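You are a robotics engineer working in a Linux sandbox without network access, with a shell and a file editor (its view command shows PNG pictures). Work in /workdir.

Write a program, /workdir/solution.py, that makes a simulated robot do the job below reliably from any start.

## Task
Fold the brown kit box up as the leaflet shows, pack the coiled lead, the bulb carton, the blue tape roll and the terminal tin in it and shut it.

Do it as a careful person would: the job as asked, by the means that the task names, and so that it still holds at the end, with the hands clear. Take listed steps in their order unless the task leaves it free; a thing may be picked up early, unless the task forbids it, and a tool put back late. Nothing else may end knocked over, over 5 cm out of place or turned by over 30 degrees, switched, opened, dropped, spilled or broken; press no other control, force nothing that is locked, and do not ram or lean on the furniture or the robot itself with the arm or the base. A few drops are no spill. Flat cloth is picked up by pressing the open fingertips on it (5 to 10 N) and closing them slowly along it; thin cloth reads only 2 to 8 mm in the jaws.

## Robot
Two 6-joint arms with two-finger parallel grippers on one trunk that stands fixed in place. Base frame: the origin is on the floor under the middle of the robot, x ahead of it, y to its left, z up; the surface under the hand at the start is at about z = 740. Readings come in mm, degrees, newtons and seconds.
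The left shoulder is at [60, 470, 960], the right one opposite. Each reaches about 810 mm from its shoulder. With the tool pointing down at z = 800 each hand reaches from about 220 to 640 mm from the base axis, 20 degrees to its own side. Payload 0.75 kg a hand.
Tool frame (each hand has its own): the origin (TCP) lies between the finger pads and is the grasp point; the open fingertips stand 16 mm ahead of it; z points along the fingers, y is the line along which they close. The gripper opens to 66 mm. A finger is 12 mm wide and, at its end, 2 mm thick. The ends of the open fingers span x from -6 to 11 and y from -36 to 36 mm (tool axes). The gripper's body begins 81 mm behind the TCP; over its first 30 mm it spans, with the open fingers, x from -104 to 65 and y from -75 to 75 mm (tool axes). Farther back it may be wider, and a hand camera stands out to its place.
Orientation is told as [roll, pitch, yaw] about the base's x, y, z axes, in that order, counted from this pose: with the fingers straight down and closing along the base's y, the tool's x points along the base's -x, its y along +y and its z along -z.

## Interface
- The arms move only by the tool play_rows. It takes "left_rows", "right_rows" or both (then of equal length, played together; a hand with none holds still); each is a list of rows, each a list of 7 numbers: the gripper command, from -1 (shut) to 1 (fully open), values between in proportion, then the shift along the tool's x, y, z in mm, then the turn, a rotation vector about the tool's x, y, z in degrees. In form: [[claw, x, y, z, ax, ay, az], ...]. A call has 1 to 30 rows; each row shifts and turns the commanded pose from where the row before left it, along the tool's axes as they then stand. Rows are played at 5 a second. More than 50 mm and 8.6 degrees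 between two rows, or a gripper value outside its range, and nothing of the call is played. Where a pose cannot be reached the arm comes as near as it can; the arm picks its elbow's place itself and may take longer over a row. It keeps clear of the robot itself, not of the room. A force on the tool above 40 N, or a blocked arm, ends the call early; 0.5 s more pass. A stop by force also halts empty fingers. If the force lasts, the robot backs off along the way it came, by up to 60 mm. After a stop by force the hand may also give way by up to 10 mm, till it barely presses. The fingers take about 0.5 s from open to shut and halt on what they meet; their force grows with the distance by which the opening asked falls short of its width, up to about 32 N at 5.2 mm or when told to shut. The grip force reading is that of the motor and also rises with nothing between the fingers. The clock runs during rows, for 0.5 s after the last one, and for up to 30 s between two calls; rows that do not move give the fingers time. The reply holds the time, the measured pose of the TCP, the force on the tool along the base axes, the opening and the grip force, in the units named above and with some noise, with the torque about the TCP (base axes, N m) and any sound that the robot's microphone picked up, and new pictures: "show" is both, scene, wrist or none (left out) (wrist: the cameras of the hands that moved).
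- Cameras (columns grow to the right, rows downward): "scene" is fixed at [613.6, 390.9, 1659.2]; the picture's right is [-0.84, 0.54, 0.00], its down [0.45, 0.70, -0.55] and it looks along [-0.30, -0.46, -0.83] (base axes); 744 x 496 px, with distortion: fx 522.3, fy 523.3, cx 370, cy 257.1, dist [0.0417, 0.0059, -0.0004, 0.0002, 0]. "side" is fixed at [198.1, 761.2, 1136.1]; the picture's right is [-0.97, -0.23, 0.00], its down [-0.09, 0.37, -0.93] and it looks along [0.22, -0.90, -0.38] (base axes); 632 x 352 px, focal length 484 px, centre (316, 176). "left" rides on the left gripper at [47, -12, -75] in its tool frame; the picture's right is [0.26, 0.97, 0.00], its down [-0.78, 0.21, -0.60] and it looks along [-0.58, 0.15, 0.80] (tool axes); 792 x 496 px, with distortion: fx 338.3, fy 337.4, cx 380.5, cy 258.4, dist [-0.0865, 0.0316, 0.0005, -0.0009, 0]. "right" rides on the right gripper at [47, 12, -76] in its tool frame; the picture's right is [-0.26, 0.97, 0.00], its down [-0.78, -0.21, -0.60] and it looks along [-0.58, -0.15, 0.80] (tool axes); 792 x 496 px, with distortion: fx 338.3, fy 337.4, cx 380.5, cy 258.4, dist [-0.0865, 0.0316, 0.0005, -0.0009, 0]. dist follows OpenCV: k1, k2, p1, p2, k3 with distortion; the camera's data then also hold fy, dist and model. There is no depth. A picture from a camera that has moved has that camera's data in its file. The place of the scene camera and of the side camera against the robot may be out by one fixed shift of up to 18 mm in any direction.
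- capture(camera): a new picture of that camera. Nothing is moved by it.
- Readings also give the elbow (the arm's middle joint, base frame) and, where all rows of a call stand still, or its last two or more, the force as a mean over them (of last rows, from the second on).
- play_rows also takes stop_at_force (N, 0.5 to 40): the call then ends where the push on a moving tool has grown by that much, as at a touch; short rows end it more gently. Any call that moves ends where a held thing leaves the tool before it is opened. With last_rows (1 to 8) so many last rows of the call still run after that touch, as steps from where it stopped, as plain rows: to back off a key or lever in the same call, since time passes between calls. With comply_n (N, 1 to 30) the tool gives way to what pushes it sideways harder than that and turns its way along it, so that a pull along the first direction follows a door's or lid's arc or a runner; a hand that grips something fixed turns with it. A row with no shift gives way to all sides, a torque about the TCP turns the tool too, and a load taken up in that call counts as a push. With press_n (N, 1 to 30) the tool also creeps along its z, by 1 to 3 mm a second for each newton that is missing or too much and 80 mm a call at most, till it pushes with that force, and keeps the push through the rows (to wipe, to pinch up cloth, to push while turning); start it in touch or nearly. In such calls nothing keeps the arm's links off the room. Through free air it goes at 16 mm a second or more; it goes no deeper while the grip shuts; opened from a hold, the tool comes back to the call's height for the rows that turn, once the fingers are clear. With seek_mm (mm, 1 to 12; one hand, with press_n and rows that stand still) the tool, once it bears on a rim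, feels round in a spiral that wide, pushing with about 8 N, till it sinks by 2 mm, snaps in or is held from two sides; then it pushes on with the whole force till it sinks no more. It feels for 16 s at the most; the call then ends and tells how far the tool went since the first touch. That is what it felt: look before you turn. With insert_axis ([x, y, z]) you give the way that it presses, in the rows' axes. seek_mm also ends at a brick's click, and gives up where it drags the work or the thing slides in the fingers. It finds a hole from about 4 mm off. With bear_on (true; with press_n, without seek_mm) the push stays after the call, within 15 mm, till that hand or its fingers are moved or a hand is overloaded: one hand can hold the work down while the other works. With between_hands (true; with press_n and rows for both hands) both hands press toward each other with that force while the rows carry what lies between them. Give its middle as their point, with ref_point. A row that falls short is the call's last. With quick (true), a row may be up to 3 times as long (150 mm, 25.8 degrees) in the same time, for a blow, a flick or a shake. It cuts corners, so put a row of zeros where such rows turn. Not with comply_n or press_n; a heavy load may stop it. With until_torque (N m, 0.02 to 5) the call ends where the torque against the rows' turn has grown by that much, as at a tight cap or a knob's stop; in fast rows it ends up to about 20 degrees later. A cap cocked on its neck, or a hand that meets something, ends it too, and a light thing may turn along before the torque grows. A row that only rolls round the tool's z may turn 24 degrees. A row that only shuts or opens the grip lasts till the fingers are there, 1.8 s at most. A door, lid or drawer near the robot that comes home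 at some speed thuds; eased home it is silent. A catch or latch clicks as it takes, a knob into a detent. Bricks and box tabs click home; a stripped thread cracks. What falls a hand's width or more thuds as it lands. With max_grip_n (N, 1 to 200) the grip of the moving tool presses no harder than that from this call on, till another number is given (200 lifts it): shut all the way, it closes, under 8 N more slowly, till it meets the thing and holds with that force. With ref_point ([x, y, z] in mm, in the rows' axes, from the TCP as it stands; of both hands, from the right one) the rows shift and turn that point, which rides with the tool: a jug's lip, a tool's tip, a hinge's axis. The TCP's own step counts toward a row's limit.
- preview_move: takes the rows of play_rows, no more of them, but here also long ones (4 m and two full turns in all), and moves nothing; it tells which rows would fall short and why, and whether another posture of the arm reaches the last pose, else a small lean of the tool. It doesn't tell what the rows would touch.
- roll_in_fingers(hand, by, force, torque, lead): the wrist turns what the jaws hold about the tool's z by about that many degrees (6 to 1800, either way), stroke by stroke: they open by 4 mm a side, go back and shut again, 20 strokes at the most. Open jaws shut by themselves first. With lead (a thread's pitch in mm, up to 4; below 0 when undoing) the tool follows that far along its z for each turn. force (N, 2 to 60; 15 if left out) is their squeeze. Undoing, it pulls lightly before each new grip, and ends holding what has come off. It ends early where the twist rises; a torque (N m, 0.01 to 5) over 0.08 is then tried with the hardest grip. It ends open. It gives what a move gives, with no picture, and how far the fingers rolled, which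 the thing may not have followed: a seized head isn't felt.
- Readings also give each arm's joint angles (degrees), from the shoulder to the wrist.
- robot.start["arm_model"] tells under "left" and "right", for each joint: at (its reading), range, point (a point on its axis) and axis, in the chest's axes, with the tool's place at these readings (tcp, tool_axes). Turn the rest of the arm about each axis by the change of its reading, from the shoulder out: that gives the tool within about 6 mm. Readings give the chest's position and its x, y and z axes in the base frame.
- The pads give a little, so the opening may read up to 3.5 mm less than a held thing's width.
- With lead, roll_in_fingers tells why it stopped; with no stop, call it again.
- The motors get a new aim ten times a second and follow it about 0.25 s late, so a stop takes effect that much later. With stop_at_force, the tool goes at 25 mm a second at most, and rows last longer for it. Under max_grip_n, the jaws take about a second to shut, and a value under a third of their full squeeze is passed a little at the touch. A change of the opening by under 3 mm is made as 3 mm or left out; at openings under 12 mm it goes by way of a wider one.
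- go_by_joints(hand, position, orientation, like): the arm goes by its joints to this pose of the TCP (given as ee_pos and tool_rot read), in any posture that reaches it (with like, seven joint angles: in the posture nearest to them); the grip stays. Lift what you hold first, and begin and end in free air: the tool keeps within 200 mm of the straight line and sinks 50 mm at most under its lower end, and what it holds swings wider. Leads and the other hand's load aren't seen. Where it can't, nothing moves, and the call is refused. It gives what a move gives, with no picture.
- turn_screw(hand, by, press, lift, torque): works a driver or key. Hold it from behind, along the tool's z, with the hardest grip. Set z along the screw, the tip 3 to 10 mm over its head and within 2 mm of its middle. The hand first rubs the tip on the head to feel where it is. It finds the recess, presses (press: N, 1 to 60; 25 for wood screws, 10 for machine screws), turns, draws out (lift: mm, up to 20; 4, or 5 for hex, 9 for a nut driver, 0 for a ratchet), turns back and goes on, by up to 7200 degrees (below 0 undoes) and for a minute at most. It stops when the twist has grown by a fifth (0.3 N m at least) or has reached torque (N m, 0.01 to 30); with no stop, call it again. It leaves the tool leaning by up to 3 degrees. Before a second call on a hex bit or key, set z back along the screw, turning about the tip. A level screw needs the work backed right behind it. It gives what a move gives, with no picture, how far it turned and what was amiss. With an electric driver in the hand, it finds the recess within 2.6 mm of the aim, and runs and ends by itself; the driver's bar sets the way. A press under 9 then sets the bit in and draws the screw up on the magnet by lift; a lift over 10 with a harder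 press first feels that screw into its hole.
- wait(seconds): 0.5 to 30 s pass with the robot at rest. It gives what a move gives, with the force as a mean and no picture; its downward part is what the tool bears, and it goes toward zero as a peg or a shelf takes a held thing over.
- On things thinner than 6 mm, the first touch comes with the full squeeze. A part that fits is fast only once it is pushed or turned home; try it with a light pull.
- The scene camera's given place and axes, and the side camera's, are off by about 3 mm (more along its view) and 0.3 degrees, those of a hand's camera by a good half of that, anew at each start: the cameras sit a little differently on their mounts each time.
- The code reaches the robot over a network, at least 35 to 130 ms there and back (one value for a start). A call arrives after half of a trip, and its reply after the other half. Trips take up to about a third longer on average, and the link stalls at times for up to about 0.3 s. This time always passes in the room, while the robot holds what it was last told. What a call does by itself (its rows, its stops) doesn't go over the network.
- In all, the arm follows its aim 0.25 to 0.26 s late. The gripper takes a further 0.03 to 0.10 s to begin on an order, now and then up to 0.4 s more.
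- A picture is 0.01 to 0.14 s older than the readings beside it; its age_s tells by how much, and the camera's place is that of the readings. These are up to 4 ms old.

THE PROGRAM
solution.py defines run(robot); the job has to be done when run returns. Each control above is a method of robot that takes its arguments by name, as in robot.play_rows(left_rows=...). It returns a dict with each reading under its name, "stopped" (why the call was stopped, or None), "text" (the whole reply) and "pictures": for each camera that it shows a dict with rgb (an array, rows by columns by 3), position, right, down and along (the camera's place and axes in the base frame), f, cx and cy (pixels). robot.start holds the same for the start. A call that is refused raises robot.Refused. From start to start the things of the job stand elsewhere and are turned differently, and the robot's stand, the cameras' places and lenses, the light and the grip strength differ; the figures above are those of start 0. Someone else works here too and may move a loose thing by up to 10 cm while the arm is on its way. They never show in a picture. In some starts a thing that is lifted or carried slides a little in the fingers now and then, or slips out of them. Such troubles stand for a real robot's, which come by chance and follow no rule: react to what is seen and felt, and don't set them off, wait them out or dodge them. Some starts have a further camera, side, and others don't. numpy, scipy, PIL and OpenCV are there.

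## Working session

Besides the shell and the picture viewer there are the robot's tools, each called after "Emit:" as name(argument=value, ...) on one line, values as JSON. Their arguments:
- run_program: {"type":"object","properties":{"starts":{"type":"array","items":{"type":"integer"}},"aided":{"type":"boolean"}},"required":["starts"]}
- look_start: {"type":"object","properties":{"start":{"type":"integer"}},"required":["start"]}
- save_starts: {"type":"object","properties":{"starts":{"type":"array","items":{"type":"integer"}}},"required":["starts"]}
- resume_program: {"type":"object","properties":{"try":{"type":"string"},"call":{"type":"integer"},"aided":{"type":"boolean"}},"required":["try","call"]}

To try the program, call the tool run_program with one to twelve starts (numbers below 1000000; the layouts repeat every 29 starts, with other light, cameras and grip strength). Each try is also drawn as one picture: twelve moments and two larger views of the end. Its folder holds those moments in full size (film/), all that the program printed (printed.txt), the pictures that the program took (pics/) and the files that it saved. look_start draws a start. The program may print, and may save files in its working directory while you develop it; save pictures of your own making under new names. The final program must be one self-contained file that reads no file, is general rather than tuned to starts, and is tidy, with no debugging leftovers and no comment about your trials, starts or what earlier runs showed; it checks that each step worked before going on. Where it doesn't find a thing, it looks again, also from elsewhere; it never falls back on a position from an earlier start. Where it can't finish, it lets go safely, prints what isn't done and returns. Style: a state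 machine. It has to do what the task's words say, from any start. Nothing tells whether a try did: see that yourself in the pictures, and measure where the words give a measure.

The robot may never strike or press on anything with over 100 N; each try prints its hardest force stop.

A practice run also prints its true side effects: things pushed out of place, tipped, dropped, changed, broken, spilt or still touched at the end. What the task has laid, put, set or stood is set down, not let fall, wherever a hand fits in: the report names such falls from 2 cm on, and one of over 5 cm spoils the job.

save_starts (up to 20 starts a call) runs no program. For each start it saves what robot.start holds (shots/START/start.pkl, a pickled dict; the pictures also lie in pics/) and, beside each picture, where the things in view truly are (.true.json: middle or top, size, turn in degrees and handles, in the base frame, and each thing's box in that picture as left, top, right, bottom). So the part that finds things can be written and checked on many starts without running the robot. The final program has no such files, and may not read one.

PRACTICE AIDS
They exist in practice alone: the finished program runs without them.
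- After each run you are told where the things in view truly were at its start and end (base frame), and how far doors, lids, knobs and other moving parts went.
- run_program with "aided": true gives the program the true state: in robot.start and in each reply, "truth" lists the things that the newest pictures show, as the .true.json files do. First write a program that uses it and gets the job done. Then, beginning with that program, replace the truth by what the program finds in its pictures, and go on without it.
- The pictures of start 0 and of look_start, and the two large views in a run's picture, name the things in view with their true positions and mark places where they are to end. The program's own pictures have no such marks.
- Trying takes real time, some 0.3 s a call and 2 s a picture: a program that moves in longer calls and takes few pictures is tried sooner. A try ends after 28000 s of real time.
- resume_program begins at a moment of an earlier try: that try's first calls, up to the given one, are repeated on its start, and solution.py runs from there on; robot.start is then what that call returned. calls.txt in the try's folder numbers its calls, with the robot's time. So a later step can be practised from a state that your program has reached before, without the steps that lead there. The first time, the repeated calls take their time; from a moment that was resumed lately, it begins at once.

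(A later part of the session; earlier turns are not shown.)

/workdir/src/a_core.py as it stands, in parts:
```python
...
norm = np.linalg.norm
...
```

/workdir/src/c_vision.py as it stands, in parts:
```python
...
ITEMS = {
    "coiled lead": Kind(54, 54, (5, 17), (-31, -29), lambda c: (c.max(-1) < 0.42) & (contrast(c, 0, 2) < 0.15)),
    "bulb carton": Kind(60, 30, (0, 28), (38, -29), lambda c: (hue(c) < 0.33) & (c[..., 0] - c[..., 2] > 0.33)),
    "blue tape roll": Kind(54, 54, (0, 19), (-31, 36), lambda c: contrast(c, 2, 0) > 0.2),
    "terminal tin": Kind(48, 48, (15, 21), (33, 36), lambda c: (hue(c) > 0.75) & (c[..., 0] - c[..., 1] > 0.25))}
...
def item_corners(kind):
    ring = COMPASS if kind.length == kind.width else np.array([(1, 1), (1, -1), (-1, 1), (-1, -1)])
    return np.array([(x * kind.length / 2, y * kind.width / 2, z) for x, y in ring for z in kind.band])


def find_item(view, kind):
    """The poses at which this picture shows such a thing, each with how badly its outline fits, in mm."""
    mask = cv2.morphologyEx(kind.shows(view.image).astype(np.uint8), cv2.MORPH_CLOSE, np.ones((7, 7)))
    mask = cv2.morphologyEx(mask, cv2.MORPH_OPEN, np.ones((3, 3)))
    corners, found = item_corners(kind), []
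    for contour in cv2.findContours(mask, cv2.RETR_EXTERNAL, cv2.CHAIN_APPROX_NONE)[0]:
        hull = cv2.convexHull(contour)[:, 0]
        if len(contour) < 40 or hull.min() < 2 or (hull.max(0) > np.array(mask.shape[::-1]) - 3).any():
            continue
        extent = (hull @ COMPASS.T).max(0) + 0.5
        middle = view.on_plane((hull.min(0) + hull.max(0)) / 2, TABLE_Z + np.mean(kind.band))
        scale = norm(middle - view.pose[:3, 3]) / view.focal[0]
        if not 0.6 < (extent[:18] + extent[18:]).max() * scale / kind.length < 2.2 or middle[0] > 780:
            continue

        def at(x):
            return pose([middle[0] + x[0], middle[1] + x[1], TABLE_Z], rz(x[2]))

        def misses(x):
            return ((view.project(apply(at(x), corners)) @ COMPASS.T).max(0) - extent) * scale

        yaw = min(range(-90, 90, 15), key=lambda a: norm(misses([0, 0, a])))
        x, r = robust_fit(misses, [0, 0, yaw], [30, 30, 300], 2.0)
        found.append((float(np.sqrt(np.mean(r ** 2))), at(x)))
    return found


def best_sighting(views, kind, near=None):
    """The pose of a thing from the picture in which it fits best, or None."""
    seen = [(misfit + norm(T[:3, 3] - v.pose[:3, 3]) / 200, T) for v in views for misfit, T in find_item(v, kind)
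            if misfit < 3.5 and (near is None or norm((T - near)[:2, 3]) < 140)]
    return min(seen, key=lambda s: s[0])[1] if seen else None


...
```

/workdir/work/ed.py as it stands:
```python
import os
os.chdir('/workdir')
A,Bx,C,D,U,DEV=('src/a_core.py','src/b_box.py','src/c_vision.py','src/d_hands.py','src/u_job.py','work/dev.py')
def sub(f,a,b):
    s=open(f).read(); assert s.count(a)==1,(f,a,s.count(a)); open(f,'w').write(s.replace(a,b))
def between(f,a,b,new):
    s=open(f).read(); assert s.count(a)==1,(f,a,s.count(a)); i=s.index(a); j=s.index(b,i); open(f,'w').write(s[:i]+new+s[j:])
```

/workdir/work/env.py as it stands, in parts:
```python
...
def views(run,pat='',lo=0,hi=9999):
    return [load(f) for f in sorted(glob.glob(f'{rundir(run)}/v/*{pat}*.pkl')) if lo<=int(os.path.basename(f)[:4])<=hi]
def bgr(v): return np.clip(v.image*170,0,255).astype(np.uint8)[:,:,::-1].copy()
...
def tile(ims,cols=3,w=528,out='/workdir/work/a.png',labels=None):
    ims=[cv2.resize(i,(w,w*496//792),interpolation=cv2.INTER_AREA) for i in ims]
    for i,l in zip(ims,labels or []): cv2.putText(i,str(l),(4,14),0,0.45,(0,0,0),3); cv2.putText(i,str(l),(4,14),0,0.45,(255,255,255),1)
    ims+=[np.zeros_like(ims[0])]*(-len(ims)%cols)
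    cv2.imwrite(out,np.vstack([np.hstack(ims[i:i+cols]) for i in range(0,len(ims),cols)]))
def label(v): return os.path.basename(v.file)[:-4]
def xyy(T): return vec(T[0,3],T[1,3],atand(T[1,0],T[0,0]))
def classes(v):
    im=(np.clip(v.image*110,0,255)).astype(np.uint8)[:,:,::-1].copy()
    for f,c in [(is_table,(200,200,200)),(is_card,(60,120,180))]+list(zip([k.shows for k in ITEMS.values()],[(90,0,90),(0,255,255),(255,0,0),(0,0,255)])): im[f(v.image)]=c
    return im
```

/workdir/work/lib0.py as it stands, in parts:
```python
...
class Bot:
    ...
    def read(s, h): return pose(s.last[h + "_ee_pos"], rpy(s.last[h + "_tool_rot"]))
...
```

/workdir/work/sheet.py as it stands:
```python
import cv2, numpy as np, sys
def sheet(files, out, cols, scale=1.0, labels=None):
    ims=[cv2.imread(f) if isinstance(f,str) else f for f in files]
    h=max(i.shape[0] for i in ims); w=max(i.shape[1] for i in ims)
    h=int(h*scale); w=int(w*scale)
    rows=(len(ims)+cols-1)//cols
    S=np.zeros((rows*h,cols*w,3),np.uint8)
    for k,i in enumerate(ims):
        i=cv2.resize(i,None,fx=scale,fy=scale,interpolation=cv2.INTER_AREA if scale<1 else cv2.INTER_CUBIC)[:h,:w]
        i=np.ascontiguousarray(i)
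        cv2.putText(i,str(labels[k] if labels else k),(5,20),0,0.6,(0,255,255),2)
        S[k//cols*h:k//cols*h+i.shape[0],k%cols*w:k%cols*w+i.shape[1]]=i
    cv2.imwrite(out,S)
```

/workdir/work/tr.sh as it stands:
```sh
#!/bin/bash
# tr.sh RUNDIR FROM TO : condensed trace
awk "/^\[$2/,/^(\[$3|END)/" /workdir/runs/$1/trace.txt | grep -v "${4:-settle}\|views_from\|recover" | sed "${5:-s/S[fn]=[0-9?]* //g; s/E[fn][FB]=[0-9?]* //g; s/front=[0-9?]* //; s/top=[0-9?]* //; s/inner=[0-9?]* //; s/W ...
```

```bash
cd /workdir && bash work/tr.sh 054_start76 "17 " "17_2" zzz "s/zz//;" | grep -v "settle\|\.go " | cut -c1-170 | head -30; ls runs/054_start76/v | awk -F_ '$1>=455 && $1<=512' | grep jpg | tr '\n' ' '; bash work/tr.sh 054_start70 "17 " "17_1" zzz "s/zz//;" | tail -14 | cut -c1-170;  bash work/tr.sh 054_start72 "19 " "19_1" zzz "s/zz//;" | grep -v TEXT| tail -14 | cut -c1-170
```

```text
[17 @439 937s] pack the coiled lead
 441 pack.leave_box.carry_box.take_box | F [ 0.8 -82.2 22.7] m[0.8 0.6 2.7] w28.0
 444 pack.leave_box.carry_box.take_box.pinch.grip | F [ -0.6 -83.2 19.3] m[-0.6 -0.4 -0.7] w7.0
 445 pack.leave_box.carry_box | F [ 6. -28.7 20. ] m[ 1. -2.7 -0. ] w7.0
 look 447: moved [ 0.7 -2.6 0.3] err [-1.3 0.4 -0.7] ['162/0.007'] | Sn=89 Sf=90 EnF=90 EfF=90 EnB=83 EfB=90 front=90 top=88 inner=93 flap=58? Wn=92? Wf=93?
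 448 pack.leave_box.let_go.grip | F [ -0.6 -82.2 20.3] m[ 0.5 -2. 0.3] w35.9
 449 pack.leave_box.let_go | F [ -0.6 -82.9 81.4] m[ 0.4 -2.7 1.4] w35.9
 look 453: moved [0.2 0.1 0. ] err [-1.1 0.5 -0.7] ['359/0.009'] | Sn=89? Sf=90? EnF=90 EfF=90 EnB=83 EfB=90? front=90 top=87 inner=92 flap=58 Wn=92 Wf=93
 457 pack.carry_item.shift | B [-148.9 399.9 186.5] m[ 0.7 -1.5 0.3] w66.0
 TROUBLE 474 the coiled lead has been moved ['<lambda>', 'pack', '_carry']
 look 480: moved [ 0. 0.1 -0. ] err [-1. 0.6 -0.7] ['357/0.009'] | Sn=89 Sf=90 EnF=90 EfF=90 EnB=83 EfB=90? front=90 top=87 inner=92 flap=58 Wn=92 Wf=93
[17_1 @480 1010s] pack the coiled lead
 488 pack.carry_item.shift | B [-147.4 403.8 185.6] m[ 0.7 4.3 -0.6] w66.0
 TROUBLE 505 the coiled lead has been moved ['<lambda>', 'pack', '_carry']
 look 511: moved [ 0.1 0.1 -0. ] err [-0.9 0.6 -0.7] ['363/0.008'] | Sn=89 Sf=90 EnF=90 EfF=90 EnB=83 EfB=90? front=90 top=87 inner=92 flap=58 Wn=92 Wf=93
[17_2 @511 1063s] pack the coiled lead
0456_pack-carry_item_right.jpg 0458_pack-carry_item_right.jpg 0461_pack-carry_item_left.jpg 0463_pack-carry_item_left.jpg 0465_pack-carry_item_left.jpg 0467_pack-carry_item_left.jpg 0469_pack-carry_item_left.jpg 0471_pack-carry_item_left.jpg 0474_pack-carry_item_right.jpg 0478_recover-look_left.jpg 0480_recover-look_right.jpg 0487_pack-carry_item_right.jpg 0489_pack-carry_item_right.jpg 0492_pack-carry_item_left.jpg 0494_pack-carry_item_left.jpg 0496_pack-carry_item_left.jpg 0498_pack-carry_item_left.jpg 0500_pack-carry_item_left.jpg 0502_pack-carry_item_left.jpg 0505_pack-carry_item_right.jpg 0509_recover-look_left.jpg 0511_recover-look_right.jpg  look 408: moved [0.3 0.7 0. ] err [-3.5 2.6 -0.7] ['386/0.009'] | Sf=89? Sn=89? EfF=90 EnF=90 EfB=87? EnB=84 front=90 top=84 inner=95 flap=58 Wf=93 Wn=91
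 409 pack.park.go | B [ 53.6 404.1 240.9] m[0.6 1. 0.9] w66.0
 410 pack.carry_item.go | F [ -83. -334.9 57.8] m[0.1 0.8 0.8] w65.6
 412 pack.carry_item | F [ -82.2 -335.3 26. ] m[ 0.9 1.1 -0. ] w65.6
 413 pack.carry_item.settle | F [ -82. -336.6 25.1] m[ 1.2 -0.2 -0.9] w65.6
 414 pack.carry_item.settle | F [ -83.7 -337.5 25.9] m[-0.6 -1.1 -0.1] w65.6
 415 pack.carry_item.settle | F [ -83.5 -337.2 25.9] m[-0.4 -0.8 -0.1] w65.6
 416 pack.carry_item | F [ -83.2 -336.2 6.5] m[ 0. 0.2 -0.5] w65.6
 417 pack.carry_item.grip | F [ -83.2 -335.7 5.9] m[-0. 0.7 -1.1] w56.1
 STOPPED 418 stopped in row 8 (left hand): the held thing left the tool; the commanded pose is now the measured one
 418 pack.carry_item.go | F [ -67.9 -240.4 72.6] m[0. 0. 0.] w32.5
 TROUBLE 418 stopped in row 8 (left hand): the held thing left the tool; the commanded pose is now the measured one ['<lambda>', 'pack', '_carry', 'carry_item', 'go', 'mo
 look 426: moved [-0. 0.1 0. ] err [-3.6 2.7 -0.6] ['378/0.009'] | Sf=89 Sn=89 EfF=90 EnF=90 EfB=87? EnB=84 front=90 top=84 inner=95 flap=58 Wf=93 Wn=91
[17_1 @426 939s] pack the coiled lead
 465 pack.carry_item.settle | F [-205.2 -317.7 25.7] m[ 2. -0. -2.2] w66.0
 466 pack.carry_item.settle | F [-207.6 -316.8 28.8] m[-0.4 0.8 0.9] w66.0
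 467 pack.carry_item.settle | F [-209.5 -316.8 30.3] m[-2.4 0.8 2.3] w66.0
 468 pack.carry_item | F [-206.2 -318.1 6.2] m[-0.8 0. -0.8] w66.0
 469 pack.carry_item.grip | F [-203.6 -317.1 3.7] m[ 1.8 1.1 -3.3] w53.0
 470 pack.carry_item.go | F [-26.3 34.1 65.4] m[ 4.7 -2.3 -7.6] w53.0
 471 pack.carry_item.settle | F [-31. 40.5 73.5] m[0. 4.1 0.5] w53.0
 472 pack.carry_item.settle | F [-31. 37. 71.8] m[ 0. 0.7 -1.2] w53.0
 473 pack.carry_item | F [-33.5 38.9 23.7] m[-2.5 2.6 8.2] w53.0
 STOPPED 474 stopped in row 1 (left hand): the force on the tool passed its limit at 40 N (the readings are from after the stop); the commanded pose is now the measured o
 474 pack.carry_item.settle | F [-34.3 37.1 25.6] m[0. 0. 0.] w53.0
 TROUBLE 474 stopped in row 1 (left hand): the force on the tool passed its limit at 40 N (the readings are from after the stop); the commanded pose is now the measured o
 look 485: moved [ 0.3 -0.1 0. ] err [ 8. -10.5 0.8] ['325/0.010'] | Sf=90 Sn=90 EfF=90 EnF=90 EfB=85? EnB=84 front=90 top=92 inner=87 flap=57 Wf=94 Wn=92
[19_1 @485 1019s] pack the blue tape roll
```

```bash
cd /workdir/work && cat > /tmp/x.py <<'E'
exec(open('/workdir/work/env.py').read())
vs=views('054_start76','carry_item',455,459)+views('054_start76','carry_item',512,520)[:1]+views('054_start74','set_aside',50,75)[:3]
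for v in vs: print(label(v),[(round(m,1),xyy(T)) for m,T in find_item(v,ITEMS['coiled lead'])],xyy(v.items['coiled lead']))
tile([bgr(v) for v in vs]+[classes(v) for v in vs],3,500,labels=[label(v) for v in vs]*2)
E
PYTHONPATH=$PYTHONPATH:. python3 /tmp/x.py; bash tr.sh 054_start74 "03 " "03_2" zzz "s/zz//;" | grep -v "\.go " | tail -22 | cut -c1-150
```

```text
0456_pack-carry_item_right [(4.4, array([ 526.8, -396.7,  -37.6]))] [ 522. -398.  115.]
0458_pack-carry_item_right [(3.4, array([ 521.3, -399.1,   90.9]))] [ 522. -398.  115.]
0514_pack-carry_item_right [(4.5, array([ 527.9, -397. ,  -41.2]))] [ 522. -398.  115.]
0051_make_room-set_aside_right [] [466. 266.  85.]
0055_make_room-set_aside_left [(0.8, array([462.9, 267.9, -23.7]))] [466. 266.  85.]
0070_make_room-set_aside_left [] [419. 318.  87.]
 42 make_room.set_aside.carry_item | B [ 40.9 434.7 8.2] m[-2.8 -0.7 1.2] w65.9
 43 make_room.set_aside.carry_item.grip | B [ 41.8 435.2 7. ] m[-2. -0.2 -0. ] w46.2
 45 make_room.set_aside.carry_item.settle | B [104.1 454.7 47.1] m[ 0.4 -0.4 0.1] w46.2
 46 make_room.set_aside.carry_item | B [103.9 455.6 13.1] m[ 0.2 0.4 -0.9] w46.2
 47 make_room.set_aside.carry_item | B [103.7 455.3 6.8] m[ 0. 0.2 -0.2] w46.2
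 48 make_room.set_aside.carry_item.grip | B [103.9 455.2 6.8] m[ 0.3 0.1 -0.2] w54.4
 49 make_room.set_aside.carry_item | B [103.3 455.5 72.2] m[-0.4 0.4 0.2] w54.4
 50 make_room.set_aside.carry_item.grip | B [103.2 455.9 72.3] m[-0.5 0.7 0.3] w65.9
 item terminal tin [ 409. -439.9] true [ 408. -443.] -> [ 347.2 -458.8] true [ 345. -462.]
 54 make_room.set_aside.carry_item.settle | F [ -17.9 -269.3 56.7] m[ 1.2 1.4 -0.3] w65.9
 56 make_room.set_aside.carry_item | F [ -19.1 -270.2 27.1] m[0.5 0.9 1.1] w65.9
 57 make_room.set_aside.carry_item.settle | F [ -19.7 -272.2 25.5] m[-0.1 -1.1 -0.5] w65.9
 58 make_room.set_aside.carry_item.settle | F [ -19.5 -271.7 25.5] m[ 0. -0.6 -0.5] w65.9
 59 make_room.set_aside.carry_item | F [ -17.9 -270.8 6.5] m[ 1.7 0.3 -0.5] w65.9
 60 make_room.set_aside.carry_item.grip | F [ -16.8 -270.9 3.9] m[ 2.8 0.2 -3.1] w0.0
 TROUBLE 60 the hand missed the coiled lead ['make_room', 'set_aside', '_carry', 'carry_item']
 look 67: moved [-0.3 -0.1 0. ] err [ 0.5 -2.6 -0.2] ['328/0.011'] | 
[03_1 @67 146s] make room
 71 make_room.set_aside.carry_item.shift | F [ -18.2 -271.6 187.6] m[ 1.1 -0.6 0.6] w65.9
 TROUBLE 75 the coiled lead has been moved ['make_room', 'set_aside', '_carry']
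 look 81: moved [-0.2 0.1 -0. ] err [ 0.2 -2.6 -0.2] ['327/0.010'] | 
[03_2 @81 170s] make room
```

View /workdir/work/a.png

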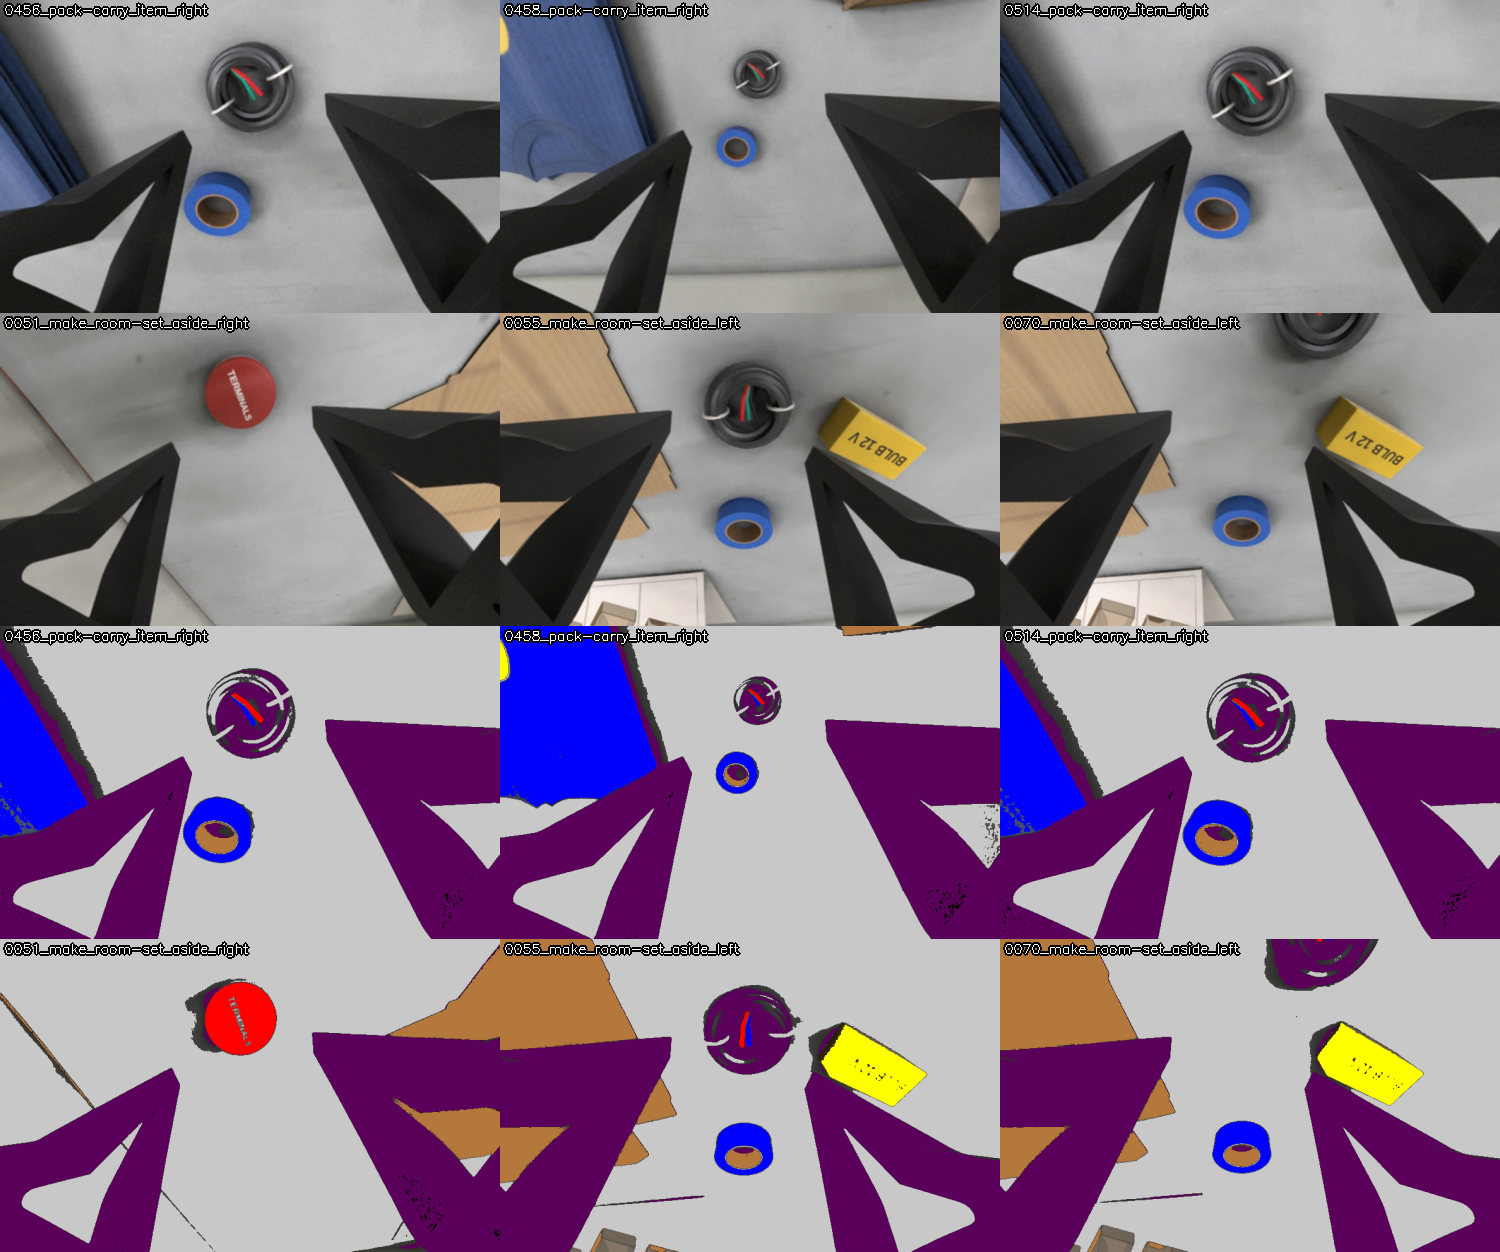

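```bash
cd /workdir && cat > work/e33.py <<'E'
exec(open('/workdir/work/ed.py').read())
between(C,"    mask = cv2.morphologyEx(kind.shows(view.image)","        hull = cv2.convexHull(contour)[:, 0]",'''    mask, corners, found = kind.shows(view.image).astype(np.uint8), item_corners(kind), []
    closed = [cv2.morphologyEx(mask, cv2.MORPH_CLOSE, np.ones((gap, gap))) for gap in (7, 19)]  # highlights leave gaps
    patches = [cv2.morphologyEx(image, cv2.MORPH_OPEN, np.ones((3, 3))) for image in closed]
    for contour in [c for image in patches for c in cv2.findContours(image, cv2.RETR_EXTERNAL, cv2.CHAIN_APPROX_NONE)[0]]:
''')
E
cp src/c_vision.py /tmp/c_old.py; python3 work/e33.py; cd work; cat > /tmp/x.py <<'E'
exec(open('/workdir/work/env.py').read())
new=find_item
s=open('/tmp/c_old.py').read(); exec(s[s.index('def find_item('):s.index('def best_sighting')]); old=find_item
rows=[]
for d in sorted(glob.glob('/workdir/runs/054*'))[int(sys.argv[1])::2]:
    run=os.path.basename(d)
    for v in views(run,'carry_item')+views(run,'set_aside')+views(run,'survey'):
        for name,kind in ITEMS.items():
            T=v.items[name]
            if T is None: continue
            r=[]
            for f in (old,new):
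                c=[(m,norm((P-T)[:2,3])) for m,P in f(v,kind) if m<3.5]
                r.append(min(c) if c else (9,0))
            if name=='coiled lead': rows.append(r)
            if abs(r[0][1]-r[1][1])>2.5 or (r[0][0]==9)!=(r[1][0]==9): print(run,label(v)[:22],name,np.array(r).ravel())
a=np.array(rows); ok=a[:,0,0]<9; print(np.percentile(a[ok],[50,90,99],axis=0).reshape(3,4))
E
(PYTHONPATH=$PYTHONPATH:. python3 /tmp/x.py 0 > /tmp/o0 & PYTHONPATH=$PYTHONPATH:. python3 /tmp/x.py 1 > /tmp/o1; wait); cat /tmp/o0 /tmp/o1
```

```text
[[ 1.1  5.2  0.9  5.2]
 [ 2.2  7.6  2.   7.5]
 [ 3.2 11.5  3.2 11.1]]
054_start76 0456_pack-carry_item_r coiled lead [9.  0.  2.2 0.5]
054_start76 0487_pack-carry_item_r coiled lead [9.  0.  2.  1.2]
054_start76 0489_pack-carry_item_r coiled lead [9.  0.  2.7 2.3]
054_start76 0514_pack-carry_item_r coiled lead [9.  0.  2.1 1.2]
054_start76 0516_pack-carry_item_r coiled lead [9.  0.  2.5 1.7]
[[ 1.3  3.6  1.   3.6]
 [ 2.2 12.3  2.  12.3]
 [ 3.4 21.   3.  21.4]]
```

```bash
cd /workdir; ls; wc -l src/*.py; ls runs | tail -15
```

```text
pics
runs
shots
solution.py
src
start0
work
  350 src/a_core.py
   44 src/b_box.py
  349 src/c_vision.py
  127 src/d_hands.py
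  725 src/u_job.py
 1595 total
053_start76
053_start77
053_start83
054_start59
054_start61
054_start62
054_start68
054_start70
054_start72
054_start73
054_start74
054_start75
054_start76
054_start77
054_start82
```

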